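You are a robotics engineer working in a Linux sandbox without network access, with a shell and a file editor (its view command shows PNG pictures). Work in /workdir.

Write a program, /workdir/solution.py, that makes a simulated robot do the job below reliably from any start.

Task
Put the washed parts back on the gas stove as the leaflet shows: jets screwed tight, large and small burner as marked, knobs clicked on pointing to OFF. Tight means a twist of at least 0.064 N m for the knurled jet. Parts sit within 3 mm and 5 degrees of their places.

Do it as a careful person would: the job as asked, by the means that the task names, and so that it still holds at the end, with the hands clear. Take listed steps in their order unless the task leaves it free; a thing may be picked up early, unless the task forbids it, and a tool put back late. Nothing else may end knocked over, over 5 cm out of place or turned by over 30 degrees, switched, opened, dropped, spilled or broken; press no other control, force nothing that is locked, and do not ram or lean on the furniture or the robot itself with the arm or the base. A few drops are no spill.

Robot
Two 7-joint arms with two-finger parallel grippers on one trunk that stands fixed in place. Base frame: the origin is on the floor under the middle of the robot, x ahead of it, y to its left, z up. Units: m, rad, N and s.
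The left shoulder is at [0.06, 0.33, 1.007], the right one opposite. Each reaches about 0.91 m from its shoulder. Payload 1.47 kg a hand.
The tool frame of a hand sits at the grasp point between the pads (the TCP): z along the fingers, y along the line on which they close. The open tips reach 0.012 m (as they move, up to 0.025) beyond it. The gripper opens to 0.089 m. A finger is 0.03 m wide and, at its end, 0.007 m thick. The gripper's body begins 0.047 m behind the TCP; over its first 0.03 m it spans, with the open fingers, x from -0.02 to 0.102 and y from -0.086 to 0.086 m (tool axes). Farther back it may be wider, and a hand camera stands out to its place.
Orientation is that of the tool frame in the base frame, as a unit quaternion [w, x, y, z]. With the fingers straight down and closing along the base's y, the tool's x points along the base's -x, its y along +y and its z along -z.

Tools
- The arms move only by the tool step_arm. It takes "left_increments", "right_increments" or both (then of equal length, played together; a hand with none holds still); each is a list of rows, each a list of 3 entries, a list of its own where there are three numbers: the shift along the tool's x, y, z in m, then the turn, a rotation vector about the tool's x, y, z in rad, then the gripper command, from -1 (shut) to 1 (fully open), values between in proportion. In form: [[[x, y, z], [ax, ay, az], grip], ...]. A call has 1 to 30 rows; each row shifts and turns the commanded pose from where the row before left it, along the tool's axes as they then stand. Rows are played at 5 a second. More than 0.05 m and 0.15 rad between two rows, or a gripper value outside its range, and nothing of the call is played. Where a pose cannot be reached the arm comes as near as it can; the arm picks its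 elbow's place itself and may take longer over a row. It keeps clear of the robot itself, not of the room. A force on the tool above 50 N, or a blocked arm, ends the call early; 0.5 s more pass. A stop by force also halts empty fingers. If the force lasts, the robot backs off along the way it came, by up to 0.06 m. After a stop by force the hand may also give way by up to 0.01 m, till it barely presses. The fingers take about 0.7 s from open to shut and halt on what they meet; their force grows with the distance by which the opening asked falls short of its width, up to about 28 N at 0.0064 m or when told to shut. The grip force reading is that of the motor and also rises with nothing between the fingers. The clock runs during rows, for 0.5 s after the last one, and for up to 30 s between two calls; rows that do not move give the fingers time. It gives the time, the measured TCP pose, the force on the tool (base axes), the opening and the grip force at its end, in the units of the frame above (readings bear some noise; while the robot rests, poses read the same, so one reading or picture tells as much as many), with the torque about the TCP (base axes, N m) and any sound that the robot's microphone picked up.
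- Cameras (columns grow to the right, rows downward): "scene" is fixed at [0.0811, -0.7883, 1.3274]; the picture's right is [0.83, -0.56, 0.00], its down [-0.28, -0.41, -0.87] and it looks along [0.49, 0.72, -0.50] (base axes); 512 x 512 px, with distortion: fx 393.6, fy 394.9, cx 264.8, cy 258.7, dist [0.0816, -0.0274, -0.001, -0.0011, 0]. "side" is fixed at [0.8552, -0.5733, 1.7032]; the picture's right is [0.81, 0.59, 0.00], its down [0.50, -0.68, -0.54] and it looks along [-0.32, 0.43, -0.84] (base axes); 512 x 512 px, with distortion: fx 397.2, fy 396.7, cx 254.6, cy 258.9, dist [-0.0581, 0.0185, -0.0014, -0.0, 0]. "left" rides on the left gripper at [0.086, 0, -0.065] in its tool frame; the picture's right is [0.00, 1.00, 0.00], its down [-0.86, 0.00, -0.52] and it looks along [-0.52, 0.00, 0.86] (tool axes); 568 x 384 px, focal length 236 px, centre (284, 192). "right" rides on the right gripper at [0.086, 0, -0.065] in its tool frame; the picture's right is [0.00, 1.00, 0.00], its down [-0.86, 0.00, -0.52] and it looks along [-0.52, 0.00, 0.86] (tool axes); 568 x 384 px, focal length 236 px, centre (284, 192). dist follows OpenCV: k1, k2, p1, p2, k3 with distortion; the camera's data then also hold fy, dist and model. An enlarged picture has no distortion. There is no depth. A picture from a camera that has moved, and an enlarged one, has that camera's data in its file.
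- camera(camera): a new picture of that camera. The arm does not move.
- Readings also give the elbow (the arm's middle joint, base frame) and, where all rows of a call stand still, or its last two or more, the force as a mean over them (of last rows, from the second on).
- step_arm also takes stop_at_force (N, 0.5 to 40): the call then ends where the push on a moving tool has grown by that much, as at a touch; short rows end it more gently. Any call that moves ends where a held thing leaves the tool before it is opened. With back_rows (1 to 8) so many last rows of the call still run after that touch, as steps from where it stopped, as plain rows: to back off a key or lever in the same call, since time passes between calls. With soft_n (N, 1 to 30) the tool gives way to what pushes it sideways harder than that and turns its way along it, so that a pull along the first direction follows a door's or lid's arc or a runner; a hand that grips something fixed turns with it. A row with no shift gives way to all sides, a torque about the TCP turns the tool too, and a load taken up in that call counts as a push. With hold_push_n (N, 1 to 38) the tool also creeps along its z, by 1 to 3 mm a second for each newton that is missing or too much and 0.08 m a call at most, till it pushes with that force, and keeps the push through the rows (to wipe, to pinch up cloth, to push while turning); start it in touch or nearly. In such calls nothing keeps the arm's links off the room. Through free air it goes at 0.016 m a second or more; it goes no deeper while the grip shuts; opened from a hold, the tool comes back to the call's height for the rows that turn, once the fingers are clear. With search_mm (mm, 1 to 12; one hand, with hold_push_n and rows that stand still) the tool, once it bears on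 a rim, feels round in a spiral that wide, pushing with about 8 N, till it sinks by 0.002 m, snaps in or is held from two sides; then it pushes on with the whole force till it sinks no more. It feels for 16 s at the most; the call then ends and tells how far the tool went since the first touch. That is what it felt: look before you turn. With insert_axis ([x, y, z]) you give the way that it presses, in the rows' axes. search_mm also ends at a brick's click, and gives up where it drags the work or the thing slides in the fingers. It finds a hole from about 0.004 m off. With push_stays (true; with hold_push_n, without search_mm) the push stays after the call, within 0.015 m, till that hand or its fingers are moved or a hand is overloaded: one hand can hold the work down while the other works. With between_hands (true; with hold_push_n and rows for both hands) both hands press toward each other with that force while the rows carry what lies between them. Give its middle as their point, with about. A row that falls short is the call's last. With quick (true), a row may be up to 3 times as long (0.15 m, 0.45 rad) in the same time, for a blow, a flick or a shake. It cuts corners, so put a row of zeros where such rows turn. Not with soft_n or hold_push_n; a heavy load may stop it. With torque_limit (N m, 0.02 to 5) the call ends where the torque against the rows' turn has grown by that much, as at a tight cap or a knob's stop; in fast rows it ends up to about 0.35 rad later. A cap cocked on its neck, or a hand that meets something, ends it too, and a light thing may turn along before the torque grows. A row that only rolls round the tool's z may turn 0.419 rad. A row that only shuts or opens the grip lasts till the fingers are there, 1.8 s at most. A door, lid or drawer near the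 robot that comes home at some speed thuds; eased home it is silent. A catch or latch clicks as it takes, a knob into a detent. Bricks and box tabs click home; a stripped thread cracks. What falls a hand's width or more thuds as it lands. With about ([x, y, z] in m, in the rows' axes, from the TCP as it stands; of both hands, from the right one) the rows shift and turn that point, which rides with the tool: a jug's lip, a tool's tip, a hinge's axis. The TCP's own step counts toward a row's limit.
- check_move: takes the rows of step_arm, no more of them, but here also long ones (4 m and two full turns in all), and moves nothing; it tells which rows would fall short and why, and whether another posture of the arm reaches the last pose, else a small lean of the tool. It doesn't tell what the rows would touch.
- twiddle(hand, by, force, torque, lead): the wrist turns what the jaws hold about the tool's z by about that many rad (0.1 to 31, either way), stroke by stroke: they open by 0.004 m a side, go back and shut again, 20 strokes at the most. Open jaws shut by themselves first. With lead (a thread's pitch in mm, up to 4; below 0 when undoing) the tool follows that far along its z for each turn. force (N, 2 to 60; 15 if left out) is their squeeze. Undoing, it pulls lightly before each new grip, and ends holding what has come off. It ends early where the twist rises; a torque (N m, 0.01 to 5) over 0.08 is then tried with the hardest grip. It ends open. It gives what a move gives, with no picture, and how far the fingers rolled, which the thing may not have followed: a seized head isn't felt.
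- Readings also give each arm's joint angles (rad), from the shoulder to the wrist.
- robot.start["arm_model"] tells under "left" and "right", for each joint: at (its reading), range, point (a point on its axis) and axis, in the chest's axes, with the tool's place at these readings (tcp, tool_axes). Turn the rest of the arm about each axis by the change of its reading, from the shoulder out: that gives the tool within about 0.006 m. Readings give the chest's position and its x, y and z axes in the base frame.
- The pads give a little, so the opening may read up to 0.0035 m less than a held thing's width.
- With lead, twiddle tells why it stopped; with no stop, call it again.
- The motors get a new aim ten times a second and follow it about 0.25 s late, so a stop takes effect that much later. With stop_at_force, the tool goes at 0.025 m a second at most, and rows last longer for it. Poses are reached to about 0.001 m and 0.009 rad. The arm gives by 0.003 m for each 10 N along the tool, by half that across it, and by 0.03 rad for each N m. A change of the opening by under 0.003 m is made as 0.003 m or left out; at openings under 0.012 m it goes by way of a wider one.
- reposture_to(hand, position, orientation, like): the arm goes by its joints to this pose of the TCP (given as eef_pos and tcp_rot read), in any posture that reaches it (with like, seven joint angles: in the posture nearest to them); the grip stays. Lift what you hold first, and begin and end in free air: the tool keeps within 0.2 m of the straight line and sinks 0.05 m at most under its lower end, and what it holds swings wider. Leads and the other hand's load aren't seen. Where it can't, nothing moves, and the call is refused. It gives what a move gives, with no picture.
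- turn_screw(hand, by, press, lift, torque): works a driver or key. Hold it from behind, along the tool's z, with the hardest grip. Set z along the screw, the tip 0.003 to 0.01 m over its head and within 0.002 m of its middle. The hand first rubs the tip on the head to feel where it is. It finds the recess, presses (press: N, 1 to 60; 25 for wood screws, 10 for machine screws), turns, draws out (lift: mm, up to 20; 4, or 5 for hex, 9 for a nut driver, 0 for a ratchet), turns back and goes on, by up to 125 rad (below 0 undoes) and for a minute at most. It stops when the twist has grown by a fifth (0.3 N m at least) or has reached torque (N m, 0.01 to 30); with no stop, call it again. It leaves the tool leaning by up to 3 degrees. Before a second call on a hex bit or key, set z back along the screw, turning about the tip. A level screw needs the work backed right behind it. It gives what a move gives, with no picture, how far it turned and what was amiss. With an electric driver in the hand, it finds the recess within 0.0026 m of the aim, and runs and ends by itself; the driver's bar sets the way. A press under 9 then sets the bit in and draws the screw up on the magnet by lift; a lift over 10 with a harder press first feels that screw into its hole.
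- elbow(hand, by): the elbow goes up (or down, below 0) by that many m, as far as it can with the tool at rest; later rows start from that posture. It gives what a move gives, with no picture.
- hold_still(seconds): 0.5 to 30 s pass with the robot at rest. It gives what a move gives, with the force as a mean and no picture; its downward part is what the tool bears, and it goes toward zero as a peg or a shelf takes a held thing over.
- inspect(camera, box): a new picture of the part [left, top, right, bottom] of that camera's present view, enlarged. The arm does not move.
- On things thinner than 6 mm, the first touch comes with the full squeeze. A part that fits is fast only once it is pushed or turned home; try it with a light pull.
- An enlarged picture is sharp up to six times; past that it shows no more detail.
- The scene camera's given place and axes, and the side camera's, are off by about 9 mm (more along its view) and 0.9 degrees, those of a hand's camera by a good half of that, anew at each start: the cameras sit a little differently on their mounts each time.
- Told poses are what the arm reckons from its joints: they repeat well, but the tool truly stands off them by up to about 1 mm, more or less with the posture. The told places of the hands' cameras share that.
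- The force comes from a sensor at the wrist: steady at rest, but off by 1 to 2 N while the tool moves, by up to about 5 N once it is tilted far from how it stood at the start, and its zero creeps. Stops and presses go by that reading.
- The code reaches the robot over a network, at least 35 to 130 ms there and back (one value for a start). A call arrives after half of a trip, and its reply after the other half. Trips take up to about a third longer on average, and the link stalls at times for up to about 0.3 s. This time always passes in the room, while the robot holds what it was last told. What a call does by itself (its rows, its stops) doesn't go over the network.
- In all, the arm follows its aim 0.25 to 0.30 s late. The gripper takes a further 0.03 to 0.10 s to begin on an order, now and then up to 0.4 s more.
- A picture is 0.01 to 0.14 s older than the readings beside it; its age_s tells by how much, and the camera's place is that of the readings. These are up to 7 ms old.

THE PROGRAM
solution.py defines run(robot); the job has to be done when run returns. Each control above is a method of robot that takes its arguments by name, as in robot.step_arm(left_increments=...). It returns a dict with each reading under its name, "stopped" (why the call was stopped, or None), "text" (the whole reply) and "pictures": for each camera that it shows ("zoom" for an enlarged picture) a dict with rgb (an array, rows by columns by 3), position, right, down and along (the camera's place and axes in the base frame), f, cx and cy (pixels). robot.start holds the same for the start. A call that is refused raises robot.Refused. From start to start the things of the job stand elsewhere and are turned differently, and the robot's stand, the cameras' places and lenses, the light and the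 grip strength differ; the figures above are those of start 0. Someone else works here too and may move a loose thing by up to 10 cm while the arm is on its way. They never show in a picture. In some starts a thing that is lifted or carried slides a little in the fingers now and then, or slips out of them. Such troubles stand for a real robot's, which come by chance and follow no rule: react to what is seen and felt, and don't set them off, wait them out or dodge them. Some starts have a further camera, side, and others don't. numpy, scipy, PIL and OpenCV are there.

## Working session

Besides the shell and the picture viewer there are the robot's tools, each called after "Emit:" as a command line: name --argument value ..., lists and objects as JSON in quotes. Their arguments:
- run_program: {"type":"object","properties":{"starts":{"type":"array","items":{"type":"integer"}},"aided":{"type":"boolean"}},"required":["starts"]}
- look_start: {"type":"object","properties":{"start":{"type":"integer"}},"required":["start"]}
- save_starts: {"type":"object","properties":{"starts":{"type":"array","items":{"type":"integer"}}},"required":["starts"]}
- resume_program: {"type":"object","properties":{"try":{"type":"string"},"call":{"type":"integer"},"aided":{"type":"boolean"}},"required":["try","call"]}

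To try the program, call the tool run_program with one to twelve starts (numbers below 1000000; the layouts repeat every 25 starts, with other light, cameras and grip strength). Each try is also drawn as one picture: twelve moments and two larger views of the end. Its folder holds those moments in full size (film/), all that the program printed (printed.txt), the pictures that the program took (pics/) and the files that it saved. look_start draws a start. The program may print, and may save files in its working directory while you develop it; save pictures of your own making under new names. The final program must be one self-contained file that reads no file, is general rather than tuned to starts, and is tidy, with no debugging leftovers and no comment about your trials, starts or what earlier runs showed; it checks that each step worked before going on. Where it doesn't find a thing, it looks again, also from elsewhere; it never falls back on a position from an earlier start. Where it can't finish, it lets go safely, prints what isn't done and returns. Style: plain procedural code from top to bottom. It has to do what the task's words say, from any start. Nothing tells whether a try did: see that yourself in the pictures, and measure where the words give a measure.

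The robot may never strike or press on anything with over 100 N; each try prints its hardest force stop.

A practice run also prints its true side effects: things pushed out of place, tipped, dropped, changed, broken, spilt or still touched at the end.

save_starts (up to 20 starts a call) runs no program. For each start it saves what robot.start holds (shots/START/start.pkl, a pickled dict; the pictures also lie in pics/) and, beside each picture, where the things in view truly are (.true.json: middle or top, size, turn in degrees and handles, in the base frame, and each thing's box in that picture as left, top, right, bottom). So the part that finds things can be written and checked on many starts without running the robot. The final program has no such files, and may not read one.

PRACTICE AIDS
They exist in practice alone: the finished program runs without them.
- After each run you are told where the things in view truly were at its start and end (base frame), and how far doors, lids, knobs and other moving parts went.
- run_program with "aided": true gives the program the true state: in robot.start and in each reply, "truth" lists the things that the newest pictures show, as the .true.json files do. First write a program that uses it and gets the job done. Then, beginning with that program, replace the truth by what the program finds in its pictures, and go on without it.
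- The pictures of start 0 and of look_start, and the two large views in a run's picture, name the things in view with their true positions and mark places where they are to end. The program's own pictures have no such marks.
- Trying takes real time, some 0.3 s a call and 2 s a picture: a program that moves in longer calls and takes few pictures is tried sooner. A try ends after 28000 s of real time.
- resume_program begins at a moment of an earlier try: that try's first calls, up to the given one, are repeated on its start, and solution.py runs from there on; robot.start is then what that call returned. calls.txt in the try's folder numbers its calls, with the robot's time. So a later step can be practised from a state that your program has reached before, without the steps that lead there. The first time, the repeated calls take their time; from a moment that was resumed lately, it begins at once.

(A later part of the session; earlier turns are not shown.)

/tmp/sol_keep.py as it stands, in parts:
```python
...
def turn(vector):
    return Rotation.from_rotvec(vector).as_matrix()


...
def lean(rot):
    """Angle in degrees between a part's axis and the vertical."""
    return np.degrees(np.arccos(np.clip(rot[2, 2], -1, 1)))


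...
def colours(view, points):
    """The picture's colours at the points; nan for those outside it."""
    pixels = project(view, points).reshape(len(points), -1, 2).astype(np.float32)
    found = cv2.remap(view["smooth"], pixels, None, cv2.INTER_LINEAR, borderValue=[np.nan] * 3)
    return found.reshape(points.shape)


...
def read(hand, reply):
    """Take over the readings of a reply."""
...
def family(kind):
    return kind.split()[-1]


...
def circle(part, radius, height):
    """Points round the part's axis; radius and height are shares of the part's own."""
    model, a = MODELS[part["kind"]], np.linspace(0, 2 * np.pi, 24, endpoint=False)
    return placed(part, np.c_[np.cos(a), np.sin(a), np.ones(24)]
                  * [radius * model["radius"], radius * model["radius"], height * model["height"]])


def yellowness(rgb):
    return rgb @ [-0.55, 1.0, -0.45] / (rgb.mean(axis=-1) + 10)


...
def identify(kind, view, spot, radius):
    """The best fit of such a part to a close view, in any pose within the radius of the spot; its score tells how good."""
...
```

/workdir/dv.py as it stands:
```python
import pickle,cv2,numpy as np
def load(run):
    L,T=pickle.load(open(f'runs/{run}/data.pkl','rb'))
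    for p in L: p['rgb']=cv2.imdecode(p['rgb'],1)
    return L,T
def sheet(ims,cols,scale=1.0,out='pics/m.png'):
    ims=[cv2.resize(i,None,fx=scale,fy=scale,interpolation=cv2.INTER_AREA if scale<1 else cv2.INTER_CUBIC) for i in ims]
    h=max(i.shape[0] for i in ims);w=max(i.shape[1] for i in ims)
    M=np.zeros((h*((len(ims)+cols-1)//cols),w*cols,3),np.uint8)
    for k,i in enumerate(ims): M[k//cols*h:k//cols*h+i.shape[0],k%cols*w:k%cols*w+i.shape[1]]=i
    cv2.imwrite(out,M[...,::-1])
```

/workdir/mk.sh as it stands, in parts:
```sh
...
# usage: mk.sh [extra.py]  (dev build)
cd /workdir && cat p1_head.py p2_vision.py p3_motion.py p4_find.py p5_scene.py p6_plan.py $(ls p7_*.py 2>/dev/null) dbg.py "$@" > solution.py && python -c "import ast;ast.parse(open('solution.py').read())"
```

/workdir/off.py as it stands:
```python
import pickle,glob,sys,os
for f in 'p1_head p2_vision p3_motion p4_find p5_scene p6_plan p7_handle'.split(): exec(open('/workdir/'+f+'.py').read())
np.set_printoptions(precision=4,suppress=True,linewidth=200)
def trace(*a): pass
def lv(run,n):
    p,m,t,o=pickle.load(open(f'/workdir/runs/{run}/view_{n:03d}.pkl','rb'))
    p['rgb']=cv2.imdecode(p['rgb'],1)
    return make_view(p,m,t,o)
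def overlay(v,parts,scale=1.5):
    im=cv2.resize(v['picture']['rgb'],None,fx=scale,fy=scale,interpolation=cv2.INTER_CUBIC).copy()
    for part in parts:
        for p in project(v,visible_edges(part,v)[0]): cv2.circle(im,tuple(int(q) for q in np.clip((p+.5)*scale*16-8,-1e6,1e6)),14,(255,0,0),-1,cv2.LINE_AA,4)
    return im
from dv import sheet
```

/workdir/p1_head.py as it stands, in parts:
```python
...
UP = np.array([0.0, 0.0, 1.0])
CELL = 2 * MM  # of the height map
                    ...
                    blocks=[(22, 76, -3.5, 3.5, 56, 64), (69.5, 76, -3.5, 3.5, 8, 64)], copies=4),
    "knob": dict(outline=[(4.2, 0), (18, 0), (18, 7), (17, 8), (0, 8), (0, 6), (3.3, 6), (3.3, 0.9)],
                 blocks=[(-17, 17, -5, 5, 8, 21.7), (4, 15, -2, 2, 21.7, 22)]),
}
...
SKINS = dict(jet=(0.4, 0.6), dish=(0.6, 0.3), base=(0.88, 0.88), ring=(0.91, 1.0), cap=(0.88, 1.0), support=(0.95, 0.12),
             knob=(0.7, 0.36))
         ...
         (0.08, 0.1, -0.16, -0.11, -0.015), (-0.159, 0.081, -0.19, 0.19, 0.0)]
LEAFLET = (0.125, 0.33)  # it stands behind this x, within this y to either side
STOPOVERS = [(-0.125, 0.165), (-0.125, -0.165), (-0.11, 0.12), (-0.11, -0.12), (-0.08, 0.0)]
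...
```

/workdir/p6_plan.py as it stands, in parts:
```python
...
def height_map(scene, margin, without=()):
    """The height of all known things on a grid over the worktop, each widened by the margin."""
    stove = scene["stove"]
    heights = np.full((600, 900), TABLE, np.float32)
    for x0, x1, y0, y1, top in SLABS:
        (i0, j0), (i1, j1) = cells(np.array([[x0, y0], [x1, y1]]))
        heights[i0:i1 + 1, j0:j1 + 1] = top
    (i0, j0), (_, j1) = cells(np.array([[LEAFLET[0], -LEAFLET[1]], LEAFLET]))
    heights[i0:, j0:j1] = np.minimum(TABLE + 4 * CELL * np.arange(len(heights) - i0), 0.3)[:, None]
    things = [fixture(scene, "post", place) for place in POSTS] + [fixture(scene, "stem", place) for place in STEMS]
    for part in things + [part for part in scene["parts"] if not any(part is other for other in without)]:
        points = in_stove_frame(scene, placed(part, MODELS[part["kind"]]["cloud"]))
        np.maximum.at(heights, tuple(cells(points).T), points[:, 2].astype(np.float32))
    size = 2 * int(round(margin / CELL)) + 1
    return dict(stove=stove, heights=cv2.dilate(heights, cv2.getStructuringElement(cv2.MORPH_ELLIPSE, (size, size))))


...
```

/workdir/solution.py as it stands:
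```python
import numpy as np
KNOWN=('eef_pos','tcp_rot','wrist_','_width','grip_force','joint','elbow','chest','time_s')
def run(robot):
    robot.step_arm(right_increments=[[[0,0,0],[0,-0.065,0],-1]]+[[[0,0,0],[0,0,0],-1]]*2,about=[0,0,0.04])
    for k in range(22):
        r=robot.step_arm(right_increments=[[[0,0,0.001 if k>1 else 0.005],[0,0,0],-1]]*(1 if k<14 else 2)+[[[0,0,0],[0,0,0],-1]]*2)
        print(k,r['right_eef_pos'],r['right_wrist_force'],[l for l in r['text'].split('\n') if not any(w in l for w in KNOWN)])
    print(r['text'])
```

```bash
cd /workdir; python - <<'EOF'
s=open('p1_head.py').read()
s=s.replace('''    "knob": dict(outline=[(4.2, 0), (18, 0), (18, 7), (17, 8), (0, 8), (0, 6), (3.3, 6), (3.3, 0.9)],
                 blocks=[(-17, 17, -5, 5, 8, 21.7), (4, 15, -2, 2, 21.7, 22)]),''','''    "knob": dict(outline=[(4.2, 0), (18, 0), (18, 6), (16.9, 7.1), (0, 7.1), (0, 6), (3.3, 6), (3.3, 0.9)],
                 blocks=[(-16.5, 16.5, -4.9, 4.9, 7.1, 20.9), (2.6, 15.2, -1.9, 1.9, 20.9, 21.1)]),''')
s=s.replace('LEAFLET = (0.125, 0.33)  # it stands behind this x, within this y to either side','LEAFLET = (0.12, 0.33)  # it leans back from behind this x, within this y to either side')
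open('p1_head.py','w').write(s)
s=open('p6_plan.py').read()
s=s.replace('TABLE + 4 * CELL','TABLE + 1.8 * CELL')
open('p6_plan.py','w').write(s)
EOF
grep -E '!placed|!tight|!look|labels' runs/016_start9/log.txt | sed -E 's/\[ +/[/g; s/ +/ /g' > /tmp/l.txt; cat > t3.py <<'EOF'
exec(open('off.py').read())
import re
R=sys.argv[1]
for l in open(f'runs/{R}/log.txt'):
    m=re.match(r'# (.) !(placed|tight|look) ([a-z ]+)\[\[(.*?)\] l(\S+) y(\S+) s(\S+)\].* ov(\d+)',l)
    if not m: continue
    k=m[3];v=lv(R,int(m[8]));p=dict(kind=k,pos=np.array(m[4].split(),float),rot=turn(UP*np.radians(float(m[6]))))
    skin=colours(v,circle(p,*SKINS[family(k)]));Y=yellowness(v['smooth'][::8,::8])
    q=identify(k,v,p['pos'],0.015)
    print(m[1],m[2],k,'skin %.3f'%np.nanpercentile(yellowness(skin),65),np.nanmedian(skin,0).round(),'pic',np.percentile(Y,[10,50]).round(3),'id %.2f'%q['score'],((q['pos']-p['pos'])*1e3).round(1),round(lean(q['rot']),1))
EOF
python t3.py 016_start9
```

```text
l look jet skin 0.209 [229. 196.  75.] pic [0.019 0.023] id 0.52 [-0.  0. -0.] 0.9
l placed jet skin 0.200 [239. 212.  96.] pic [0.014 0.024] id 0.52 [ 0.3 -0.2  0.9] 0.6
l tight jet skin 0.208 [240. 213.  94.] pic [0.014 0.026] id 0.50 [0.5 0.1 1. ] 0.7
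r look jet skin 0.209 [200. 178.  76.] pic [0.005 0.025] id 0.52 [0.1 0.1 0.1] 4.8
r placed jet skin 0.217 [193. 169.  67.] pic [0.02 0.03] id 0.53 [0.2 0.1 0.8] 0.4
r tight jet skin 0.216 [192. 169.  69.] pic [0.016 0.031] id 0.50 [-0.1  0.3  0.6] 0.7
l look dish skin 0.008 [206. 206. 202.] pic [0.004 0.02 ] id 0.80 [-0.  0. -0.] 0.9
l placed dish skin 0.007 [241. 240. 237.] pic [0.002 0.018] id 0.67 [-0.1  0.1 -0.3] 1.0
r look dish skin 0.008 [192. 193. 191.] pic [0.005 0.017] id 0.85 [-0.  0.  0.] 0.6
r placed dish skin 0.010 [193. 194. 192.] pic [0.006 0.021] id 0.69 [-0.2 -0.  -0.1] 0.8
r look large base skin 0.011 [184. 184. 180.] pic [0.002 0.013] id 0.81 [-0.  0.  0.] 0.6
r placed large base skin 0.016 [172. 174. 169.] pic [0.005 0.013] id 0.77 [-0.6 -0.2  0.3] 1.3
l look small base skin 0.008 [236. 234. 229.] pic [0.007 0.021] id 0.78 [-0.  0. -0.] 0.2
l placed small base skin 0.010 [189. 189. 184.] pic [0.002 0.005] id 0.77 [-0.6 -0.3  0.5] 1.1
l look large ring skin 0.202 [212. 180.  67.] pic [-0.004  0.02 ] id 0.60 [-0. -0. -0.] 0.1
l placed large ring skin 0.200 [232. 198.  75.] pic [0.002 0.015] id 0.62 [-0.2  0.  -0.5] 0.5
r look small ring skin 0.203 [209. 184.  74.] pic [0.019 0.024] id 0.69 [-0. -0.  0.] 0.2
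r placed small ring skin 0.207 [186. 163.  64.] pic [0.004 0.01 ] id 0.67 [-0.  -0.1 -0. ] 0.2
r look large cap skin 0.009 [91. 92. 91.] pic [0.003 0.019] id 0.87 [ 0.  0. -0.] 14.3
r placed large cap skin 0.011 [75. 76. 76.] pic [0.005 0.013] id 0.58 [ 0.  -0.2 -0.6] 1.5
l look small cap skin 0.009 [106. 107. 105.] pic [0.007 0.021] id 0.84 [-0. -0.  0.] 2.1
l placed small cap skin 0.009 [94. 96. 95.] pic [0.002 0.006] id 0.73 [-1.2  0.3 -0.4] 8.9
l look support skin 0.023 [162. 163. 158.] pic [0.003 0.021] id 0.07 [-0.9 -1.6 -1.2] 2.5
l look support skin 0.007 [102. 101.  99.] pic [0.008 0.021] id 0.70 [ 0. -0.  0.] 0.1
l placed support skin 0.010 [118. 118. 117.] pic [0.    0.021] id 0.66 [ 0.  -0.1 -0.2] 0.2
r look support skin 0.008 [81. 82. 81.] pic [0.009 0.022] id 0.69 [-0.  0. -0.] 0.1
r placed support skin 0.011 [83. 84. 83.] pic [0.005 0.021] id 0.57 [ 0.2 -0.1  0.1] 0.3
r look knob skin 0.014 [84. 85. 84.] pic [-0.02   0.002] id 0.67 [-0.2  0.3  1.7] 0.4
r placed knob skin 0.011 [102. 104. 103.] pic [0.013 0.024] id 0.78 [ 0. -0.  1.] 0.4
r look knob skin 0.012 [100. 101. 100.] pic [-0.005  0.022] id 0.73 [-0.3  0.2  1.8] 0.3
r placed knob skin 0.013 [100. 102. 102.] pic [0.013 0.024] id 0.79 [ 0.  -0.1  1. ] 0.3
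```

```bash
cd /workdir && ls && wc -l p*.py dbg.py && cat mk.sh && cat p1_head.py
```

```text
ba.py
ba2.py
body.py
col.py
dbg.py
det.py
dv.py
dv2.py
exp.py
idn.py
kfit.py
lg.sh
lib0.py
mk.sh
mont.py
mounts.pkl
off.py
p1_head.py
p2_vision.py
p3_motion.py
p4_find.py
p5_scene.py
p6_plan.py
p7_handle.py
pics
ptest.py
rh.py
runs
shots
solution.py
start0
t1.py
t2.py
t3.py
tr.py
v0.py
   85 p1_head.py
  303 p2_vision.py
  207 p3_motion.py
  107 p4_find.py
  186 p5_scene.py
  151 p6_plan.py
  276 p7_handle.py
   42 ptest.py
   50 dbg.py
 1407 total
#!/bin/bash
# usage: mk.sh [extra.py]  (dev build)
cd /workdir && cat p1_head.py p2_vision.py p3_motion.py p4_find.py p5_scene.py p6_plan.py $(ls p7_*.py 2>/dev/null) dbg.py "$@" > solution.py && python -c "import ast;ast.parse(open('solution.py').read())"
"""Put the washed parts back on the two-burner gas stove, in the order of its leaflet."""
import functools
import itertools

import cv2
import numpy as np
from scipy.optimize import least_squares
from scipy.spatial.transform import Rotation

MM = 0.001
UP = np.array([0.0, 0.0, 1.0])
CELL = 2 * MM  # of the height map
HEADROOM = 0.012  # between the travelling hand or its load and the things under it

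# The robot.
FULL_OPENING = 0.0888
MAX_STRETCH = 0.638  # shoulder to wrist; the straight arm measures 0.649
MAX_TWIST = 160  # degrees between the camera's side of the hand and the way out from the shoulder
CAMERA_AT = np.array([0.086, 0.0, -0.065])  # tool frame
CAMERA_LOOKS = np.array([-0.5182, 0.0, 0.8553])
HOME_JOINTS = np.radians([20, -24, -32, 121, -12, 80, -7])  # of either arm when it is parked
LOOK_DOWN = 31.2  # tilt of the tool at which its camera looks straight down

# Shapes in mm. A part's frame has its origin in the middle of its underside and z up its axis.
# "outline" is the cut (radius, height) of the turned body, "blocks" are (x0, x1, y0, y1, z0, z1).
SHAPES = {
    "post": dict(outline=[(0, 0), (13, 0), (13, 13), (12, 14), (5.1, 14), (4.1, 13), (4.1, 3), (0, 3)]),
    "stem": dict(outline=[(0, 0), (3, 0), (3, 15.2), (2.2, 16), (0, 16)]),
    "jet": dict(outline=[(0, 0), (2.8, 0), (3.5, 0.7), (3.5, 5.5), (7.2, 5.5), (7.2, 16.4), (6.5, 17.5), (0.7, 17.5),
                         (0.7, 16), (0, 16)]),
    "dish": dict(outline=[(13.8, 0), (68, 0), (68, 13), (66.2, 13), (63.6, 4), (13.8, 3)]),
    "large base": dict(outline=[(13.7, 0), (18, 0), (18, 19), (29, 25), (29, 30), (23.4, 30), (23.4, 33), (22.4, 34),
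                                (21.4, 34), (20.7, 30), (13.7, 30)]),
    "small base": dict(outline=[(13.7, 0), (18, 0), (18, 19), (22, 25), (22, 30), (16.4, 30), (16.4, 33), (15.4, 34),
                                (14.4, 34), (13.7, 30)]),
    "large ring": dict(outline=[(24.8, 0), (28.8, 0), (29, 10.2), (28.2, 11), (24.8, 11), (24.1, 10.2), (24.1, 0.7)]),
    "small ring": dict(outline=[(17.8, 0), (21.8, 0), (22, 10.2), (21.2, 11), (17.8, 11), (17.1, 10.2), (17.1, 0.7)]),
    "large cap": dict(outline=[(0, 0), (22.2, 0), (23.4, 1.2), (23.4, 5.7), (29.4, 5.7), (29.4, 10.4), (28.4, 11.6),
                               (0, 11.7)]),
    "small cap": dict(outline=[(0, 0), (15.2, 0), (16.4, 1.2), (16.4, 5.7), (22.4, 5.7), (22.4, 10.4), (21.4, 11.6),
                               (0, 11.7)]),
    "support": dict(outline=[(69.2, 1), (75.8, 1), (75.8, 8), (69.2, 8)],
                    blocks=[(22, 76, -3.5, 3.5, 56, 64), (69.5, 76, -3.5, 3.5, 8, 64)], copies=4),
    "knob": dict(outline=[(4.2, 0), (18, 0), (18, 6), (16.9, 7.1), (0, 7.1), (0, 6), (3.3, 6), (3.3, 0.9)],
                 blocks=[(-16.5, 16.5, -4.9, 4.9, 7.1, 20.9), (2.6, 15.2, -1.9, 1.9, 20.9, 21.1)]),
}
# Where a part's colour is judged: radius and height as shares of its own.
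SKINS = dict(jet=(0.4, 0.6), dish=(0.6, 0.3), base=(0.88, 0.88), ring=(0.91, 1.0), cap=(0.88, 1.0), support=(0.95, 0.12),
             knob=(0.7, 0.36))

# The stove, in its own frame: the origin lies on its top between the burners, x points to its back.
WORKTOP_GUESS = 0.74  # where the search for the stove begins; the height is then measured
TABLE, MAT = -0.068, -0.058
POSTS = [(0, 0.09, 0), (0, -0.09, 0)]
STEMS = [(-0.126, 0.046, 0), (-0.126, -0.046, 0)]
LABELS = [(-0.13, 0.13, 0), (-0.13, -0.13, 0)]
# Flat things round it as (x0, x1, y0, y1, top): mat, jet holder, gas inlet and the stove's body.
SLABS = [(-0.244, 0.106, -0.485, 0.485, MAT), (-0.222, -0.196, -0.042, 0.042, MAT + 0.006),
         (0.08, 0.1, -0.16, -0.11, -0.015), (-0.159, 0.081, -0.19, 0.19, 0.0)]
LEAFLET = (0.12, 0.33)  # it leans back from behind this x, within this y to either side
STOPOVERS = [(-0.125, 0.165), (-0.125, -0.165), (-0.11, 0.12), (-0.11, -0.12), (-0.08, 0.0)]

STOCK = {"support": 2, "dish": 2, "large base": 1, "small base": 1, "large ring": 1, "small ring": 1, "large cap": 1,
         "small cap": 1, "knob": 2, "jet": 2}

# How each part is held (mm, degrees): the band of heights that the pads should cover, how low a finger may reach,
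# the tilts of the tool against the part's axis, and where the pads sit (along the tool's x and y) if off the axis.
GRIPS = dict(
    jet=dict(band=(6, 16), lowest=4.2, tilts=(0, 10, 20, 30, -10, 86, 90, 176, 180, -176), width=15),
    dish=dict(band=(7, 13), lowest=5.5, tilts=(0,), width=5, off=[(0, 66), (0, -66)]),
    base=dict(band=(25, 30), lowest=10, tilts=(0, 10, 20, 30, 40, -10)),
    ring=dict(band=(2, 10), lowest=1.5, tilts=(0, 10, 17, 24, 30, -10)),
    cap=dict(band=(6, 10.5), lowest=1.5, tilts=(0, 10, 17, 24, 30, -10)),
    support=dict(band=(56, 64), lowest=44, tilts=(0, 10, 20, 30), width=7, off=[(-45, 0)]),
    knob=dict(band=(16, 21.5), lowest=15.5, tilts=(0,), width=10),
)

# How each part sits on the stove (mm): the piece it goes on or round, the height of its underside over the stove's
# top, and how far above that place it first meets the piece.
SEATS = dict(jet=("post", 11.3, 3), dish=("post", 0, 26), base=("post", 3, 23), ring=("base", 33, 4), cap=("ring", 38.3, 6),
             support=("dish", -1, 52), knob=("stem", 3, 13))
JET_PITCH = 1 * MM
LOOK_BACK = dict(support=0.03, dish=0.05)
# The edge score from which a fit counts as a sighting.
SURE = dict(jet=0.33, dish=0.5, base=0.45, ring=0.36, cap=0.45, support=0.35, knob=0.35)
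```

```bash
cd /workdir && cat p2_vision.py
```

```text
# ---------------------------------------------------------------- geometry

def turn(vector):
    return Rotation.from_rotvec(vector).as_matrix()


def unit(v):
    return v / np.maximum(np.linalg.norm(v, axis=-1, keepdims=True), 1e-12)


def swing(a, b):
    """The shortest rotation that takes direction a to direction b."""
    axis = np.cross(a, b)
    if np.linalg.norm(axis) < 1e-9:
        return np.eye(3) if a @ b > 0 else turn(np.pi * unit(np.cross(a, [0.6, 0.8, 0.1])))
    return turn(unit(axis) * np.arctan2(np.linalg.norm(axis), a @ b))


def lean(rot):
    """Angle in degrees between a part's axis and the vertical."""
    return np.degrees(np.arccos(np.clip(rot[2, 2], -1, 1)))


def tip_reach(opening):
    """How far the finger tips reach beyond the TCP at this opening."""
    return np.sqrt(0.055 ** 2 - (opening / 2 - 0.009) ** 2) - 0.030


def lattice(low, high, step):
    """Points that fill a box, its faces included."""
    ticks = [np.linspace(a, b, int(np.ceil(abs(b - a) / step - 1e-6)) + 1) for a, b in zip(low, high)]
    return np.stack(np.meshgrid(*ticks), axis=-1).reshape(-1, 3)


def make_model(shape):
    """Edge points with their tangents, and a look-up table of the solid, for one shape."""
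    outline = np.array(shape["outline"], float) * MM
    radius, height = outline.max(axis=0)
    points, tangents, blocks, cloud = [], [], [], []
    for first, second in zip(outline, np.roll(outline, 1, axis=0)):
        for r, h in np.linspace(first, second, int(np.linalg.norm(first - second) / (3 * MM)) + 1, endpoint=False):
            a = np.linspace(0, 2 * np.pi, int(r / (0.5 * MM)) + 12, endpoint=False)
            cloud.append(np.c_[r * np.cos(a), r * np.sin(a), np.full(len(a), h)])
    for r, h in outline[outline[:, 0] > 0]:
        a = np.linspace(0, 2 * np.pi, int(np.clip(90 * np.sqrt(r / radius), 16, 90)), endpoint=False)
        points.append(np.c_[r * np.cos(a), r * np.sin(a), np.full(len(a), h)])
        tangents.append(np.c_[-np.sin(a), np.cos(a), np.zeros(len(a))])
    copies = shape.get("copies", 1)
    for block in np.array(shape.get("blocks", []), float).reshape(-1, 3, 2) * MM:
        height = max(height, block[2, 1])
        for k in range(copies):
            spin = turn(UP * 2 * np.pi * k / copies)
            low, high = np.sort(spin @ block, axis=1).T
            blocks.append((low, high))
            cloud.append(lattice(low, high, 3 * MM))
            for axis in range(3):
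                count = int((high - low)[axis] / (radius / 12))
                for corner in range(4 * (count > 1)):
                    edge = np.tile(low, (count, 1))
                    edge[:, axis] += (high - low)[axis] * (np.arange(count) + 0.5) / count
                    for other, upper in (((axis + 1) % 3, corner & 1), ((axis + 2) % 3, corner & 2)):
                        if upper:
                            edge[:, other] = high[other]
                    points.append(edge)
                    tangents.append(np.tile(np.eye(3)[axis], (count, 1)))
    solid = np.zeros((int(height / 1e-4) + 6, int(radius / 1e-4) + 6), np.uint8)
    cv2.fillPoly(solid, [np.round(outline / 1e-4).astype(np.int32) + [0, 1]], 1)
    walls = [(a, b) for a, b in zip(outline, outline[1:]) if b[1] - a[1] > 3 * MM and abs(a[0] - b[0]) < MM]
    return dict(points=np.vstack(points), tangents=np.vstack(tangents), blocks=blocks, walls=walls,
                cloud=np.vstack(cloud), solid=cv2.erode(solid, np.ones((5, 5))) > 0, radius=radius, height=height)


MODELS = {kind: make_model(shape) for kind, shape in SHAPES.items()}


def middle(part):
    return part["pos"] + part["rot"][:, 2] * MODELS[part["kind"]]["height"] / 2


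def blocked(points, eye, low, high):
    """Which of the lines from the points to the eye pass through the box."""
    ray = eye - points + 1e-12
    a, b = (low - points) / ray, (high - points) / ray
    return np.maximum(np.minimum(a, b).max(axis=1), 0) < np.minimum(np.maximum(a, b).min(axis=1), 1)


def visible_edges(part, view):
    """The part's edge points and tangents (base frame) that neither the part nor the fingers hide."""
    model = MODELS[part["kind"]]
    eye = (view["eye"] - part["pos"]) @ part["rot"]
    points, tangents = [model["points"]], [model["tangents"]]
    bearing, distance = np.arctan2(eye[1], eye[0]), np.hypot(eye[0], eye[1])
    for (r, h0), (_, h1) in model["walls"]:
        if distance > r + 0.15 * abs(eye[2]):
            h = np.linspace(h0, h1, 2 + int(10 * (h1 - h0) / model["radius"] * distance / np.linalg.norm(eye)))[1:-1]
            for a in bearing + np.arccos(r / distance) * np.array([-1, 1]):
                points.append(np.c_[np.full(len(h), r * np.cos(a)), np.full(len(h), r * np.sin(a)), h])
                tangents.append(np.tile(UP, (len(h), 1)))
    points, tangents = np.vstack(points), np.vstack(tangents)
    depth = min(2 * model["radius"] + model["height"], 1.2 * model["height"] / max(abs(unit(eye)[2]), 0.05))
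    ray = points[:, None] + unit(eye - points)[:, None] * (depth * np.linspace(0.1, 1, 36) ** 2)[:, None]
    rows, cols = model["solid"].shape
    seen = ~model["solid"][np.clip(ray[..., 2] / 1e-4 + 1, 0, rows - 1).astype(int),
                           np.minimum(np.hypot(ray[..., 0], ray[..., 1]) / 1e-4, cols - 1).astype(int)].any(axis=1)
    points, tangents = points[seen], tangents[seen]
    for low, high in model["blocks"]:
        seen = ~blocked(points, eye, low + 1e-4, high - 1e-4)
        points, tangents = points[seen], tangents[seen]
    points, tangents = part["pos"] + points @ part["rot"].T, tangents @ part["rot"].T
    tcp, rot = view["tool"]
    local, eye = (points - tcp) @ rot, (view["eye"] - tcp) @ rot
    half, tip = view["opening"] / 2, tip_reach(view["opening"])
    seen = np.ones(len(points), bool)
    for side in (-1, 1):
        for outer, end in ((0.008, tip), (0.016, tip - 0.007), (0.045, tip - 0.04)):
            y0, y1 = sorted((side * half, side * (half + outer)))
            seen &= ~blocked(local, eye, np.array([-0.016, y0, -0.08]), np.array([0.016, y1, end]))
    return points[seen], tangents[seen]


# ---------------------------------------------------------------- pictures

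def mounted(picture, mount):
    """The camera's true place and axes, given how it sits off its told mount (shift, turn)."""
    axes = Rotation.from_matrix(np.array([picture["right"], picture["down"], picture["along"]])).as_matrix()
    return np.asarray(picture["position"]) + mount[:3] @ axes, turn(mount[3:]) @ axes


def project(view, points):
    d = (points - view["eye"]) @ view["axes"].T
    return d[..., :2] / np.maximum(d[..., 2:], 1e-3) * view["f"] + view["centre"]


def on_level(view, pixels, z):
    """Where the sight lines through the pixels meet the level z."""
    d = (np.asarray(pixels, float) - view["centre"]) / view["f"]
    ray = d @ view["axes"][:2] + view["axes"][2]
    return view["eye"] + ray * (z - view["eye"][2]) / np.minimum(ray[..., 2:], -1e-3)


def colours(view, points):
    """The picture's colours at the points; nan for those outside it."""
    pixels = project(view, points).reshape(len(points), -1, 2).astype(np.float32)
    found = cv2.remap(view["smooth"], pixels, None, cv2.INTER_LINEAR, borderValue=[np.nan] * 3)
    return found.reshape(points.shape)


def make_view(picture, mount, tool, opening):
    """A picture with its camera and its edge points, found to a fraction of a pixel."""
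    smooth = cv2.GaussianBlur(picture["rgb"].astype(np.float32), (0, 0), 0.9)
    gx, gy = cv2.Sobel(smooth, cv2.CV_32F, 1, 0) / 8, cv2.Sobel(smooth, cv2.CV_32F, 0, 1) / 8
    a, b = (gx * gx - gy * gy).sum(axis=2), 2 * (gx * gy).sum(axis=2)
    a, b = cv2.GaussianBlur(a, (0, 0), 0.6), cv2.GaussianBlur(b, (0, 0), 0.6)
    size, angle = np.sqrt(np.hypot(a, b)), np.arctan2(b, a) / 2
    normal = np.dstack([np.cos(angle), np.sin(angle)])
    grid = np.dstack(np.meshgrid(*(np.arange(n, dtype=np.float32) for n in size.shape[::-1])))
    ahead, behind = (cv2.remap(size, grid + s * normal, None, cv2.INTER_LINEAR) for s in (1, -1))
    noise = max(float(np.median(size)), 0.5)
    ridge = (size >= ahead) & (size > behind) & (size > 2 * noise)
    ridge[:2] = ridge[-2:] = ridge[:, :2] = ridge[:, -2:] = False
    size, ahead, behind, normal = size[ridge], ahead[ridge], behind[ridge], normal[ridge]
    spots = grid[ridge] + normal * (0.5 * (behind - ahead) / (ahead + behind - 2 * size))[:, None]
    index = np.zeros(ridge.shape, np.float32)
    index[ridge] = 1 + np.arange(len(spots))
    index = np.where(ridge, index, cv2.dilate(index, np.ones((2, 2)))).astype(int)
    eye, axes = mounted(picture, mount)
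    return dict(picture=picture, smooth=smooth, eye=eye, axes=axes, f=picture["f"], tool=tool, opening=opening,
                centre=np.array([picture["cx"], picture["cy"]]) - 0.5, index=index,
                spots=np.vstack([[0, 0], spots]), normals=np.vstack([[1, 0], normal]),
                weights=np.r_[0, 1 - (2 * noise / size) ** 1.2])


def match_edges(view, points, tangents, spread):
    """For each model edge point: how far along its normal the picture's edges lie, and how sure that is."""
    pixels = project(view, points)
    rows, cols = view["index"].shape
    inside = (pixels > 3).all(axis=1) & (pixels < [cols - 4, rows - 4]).all(axis=1)
    points, tangents, pixels = points[inside], tangents[inside], pixels[inside]
    along = unit(project(view, points + 1e-4 * tangents) - pixels)
    normal = np.c_[-along[:, 1], along[:, 0]]
    local = (points - view["eye"]) @ view["axes"].T
    scale = view["f"] / local[:, 2]
    sigma = max(spread * view["f"] / np.linalg.norm(local.sum(axis=0) / max(len(local), 1) + 1e-3), 0.8)
    steps = np.arange(-np.ceil(2.3 * sigma), np.ceil(2.3 * sigma) + 1)
    probe = np.rint(pixels[:, None] + normal[:, None] * steps[:, None]).astype(int)
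    hit = view["index"][np.clip(probe[..., 1], 0, rows - 1), np.clip(probe[..., 0], 0, cols - 1)]
    i, j = np.nonzero(hit)
    hit = hit[i, j]
    gap = ((view["spots"][hit] - pixels[i]) * normal[i]).sum(axis=1)
    agree = (view["normals"][hit] * normal[i]).sum(axis=1) ** 2
    weight = view["weights"][hit] * agree ** 12 * np.exp(-0.5 * (gap / sigma) ** 2)
    total = np.bincount(i, weight, len(points))
    best = np.zeros(len(points))
    np.maximum.at(best, i, weight)
    offset = np.bincount(i, weight * gap, len(points)) / (total + 1e-9)
    slope = np.c_[normal, -(normal * local[:, :2]).sum(axis=1) / local[:, 2]] @ view["axes"]
    return points, slope, offset / scale, best, scale / sigma


def edge_score(part, views):
    """Share (0 to 1) of the part's visible edges that the pictures show where they should be."""
    found = [match_edges(view, *visible_edges(part, view), 0.2 * MM)[3] for view in views]
    found = np.concatenate(found)
    return found.sum() / max(len(found), 40)


def settle(part, views, spread, slack, frame=np.eye(3)):
    """Slide a part's model onto the edges in the pictures, from about `spread` away.

    slack holds how far it may well be off along and about the frame's x, y and z."""
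    part = dict(part)
    both = np.kron(np.eye(2), frame)
    firmness = both / np.maximum(np.array(slack, float), 1e-6) ** 2 @ both.T
    moved = np.zeros(6)
    while True:
        edges = [visible_edges(part, view) for view in views]
        for _ in range(3):
            centre = middle(part)
            lhs, rhs = firmness, -firmness @ moved
            for view, (points, tangents) in zip(views, edges):
                points, slope, offset, sure, sharpness = match_edges(view, points, tangents, spread)
                jacobian = np.c_[slope, np.cross(points - centre, slope)]
                weighted = jacobian * (0.3 * sure * sharpness ** 2)[:, None]
                lhs, rhs = lhs + weighted.T @ jacobian, rhs + weighted.T @ offset
            step = 1.3 * np.linalg.solve(lhs + 0.3 * firmness, rhs)
            moved += step
            spin = turn(step[3:])
            part.update(pos=centre + step[:3] + spin @ (part["pos"] - centre), rot=spin @ part["rot"])
            edges = [(centre + step[:3] + (p - centre) @ spin.T, t @ spin.T) for p, t in edges]
        if spread < 0.16 * MM:
            part["score"] = edge_score(part, views)
            return part
        spread *= 0.55


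def fit(guesses, views, spread, slack, frame=np.eye(3)):
    """The best fit from several guesses, polished by small shakes out of near misses."""
    best = max((settle(guess, views, spread, slack, frame) for guess in guesses), key=lambda p: p["score"])
    axes = views[-1]["axes"]
    for shift in np.vstack([axes[:2], -axes[:2], 3 * axes[2], -3 * axes[2]]) * 0.8 * MM:
        shift = frame @ (shift @ frame * (np.array(slack[:3]) > 0.5 * MM))
        other = settle(dict(best, pos=best["pos"] + shift), views, 0.4 * MM, slack, frame)
        if other["score"] > best["score"]:
            best = other
    return best


def edge_maps(view, cell):
    """Coarse maps of where the picture has edges, one map for each of twelve directions."""
    store = view.setdefault("maps", {})
    if cell not in store:
        rows, cols = view["index"].shape
        maps = np.zeros((12, rows // cell + 1, cols // cell + 1), np.float32)
        u, v = np.clip((view["spots"] + 0.5) // cell, 0, None).astype(int).T
        angle = np.arctan2(view["normals"][:, 1], view["normals"][:, 0])
        for k in range(12):
            np.maximum.at(maps[k], (v, u), view["weights"] * np.cos(angle - k * np.pi / 12) ** 24)
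            maps[k] = 0.75 * cv2.dilate(maps[k], np.ones((3, 3))) + 0.25 * cv2.dilate(maps[k], np.ones((2, 2)))
        store[cell] = maps
    return store[cell]


def sightings(guess, view, radius, count=1, level=True):
    """The best places, within the radius, to which the guess can be shifted to fit the picture's edges.

    With level it keeps its height; without, it keeps its distance from the camera."""
    centre = middle(guess)
    depth = (centre - view["eye"]) @ view["axes"][2]
    points, tangents = visible_edges(guess, view)
    if len(points) < 20 or depth < 0.03:
        return []
    points, tangents = points[::1 + len(points) // 220], tangents[::1 + len(points) // 220]
    cell = max(1, int(round(0.7 * MM * view["f"] / depth)))
    maps = edge_maps(view, cell)
    pixels = project(view, points)
    along = project(view, points + 1e-4 * tangents) - pixels
    bins = np.rint(np.arctan2(along[:, 0], -along[:, 1]) * 12 / np.pi).astype(int) % 12
    home = project(view, centre)
    offsets = np.rint((pixels - home) / cell).astype(int)
    span = radius * view["f"] / depth
    u0, v0 = np.maximum((home - span) // cell, 0).astype(int)
    u1, v1 = np.minimum((home + span) // cell + 1, maps.shape[:0:-1]).astype(int)
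    pad = np.abs(offsets).max()
    if u1 <= u0 or v1 <= v0 or pad > 600:
        return []
    maps = np.pad(maps, ((0, 0), (pad, pad), (pad, pad)))
    votes = np.zeros((v1 - v0, u1 - u0), np.float32)
    for k, (du, dv) in zip(bins, offsets + pad):
        votes += maps[k, v0 + dv:v1 + dv, u0 + du:u1 + du]
    votes = cv2.GaussianBlur(votes, (0, 0), 0.7) / len(bins)
    found = []
    for _ in range(count):
        _, score, _, (u, v) = cv2.minMaxLoc(votes)
        cv2.circle(votes, (u, v), 5, 0, -1)
        pixel = (np.array([u + u0, v + v0]) + 0.5) * cell - 0.5
        if level:
            shift = on_level(view, pixel, centre[2]) - centre
        else:
            shift = (pixel - home) / view["f"] * depth @ view["axes"][:2]
        found.append(dict(guess, pos=guess["pos"] + shift, score=score))
    return found
```

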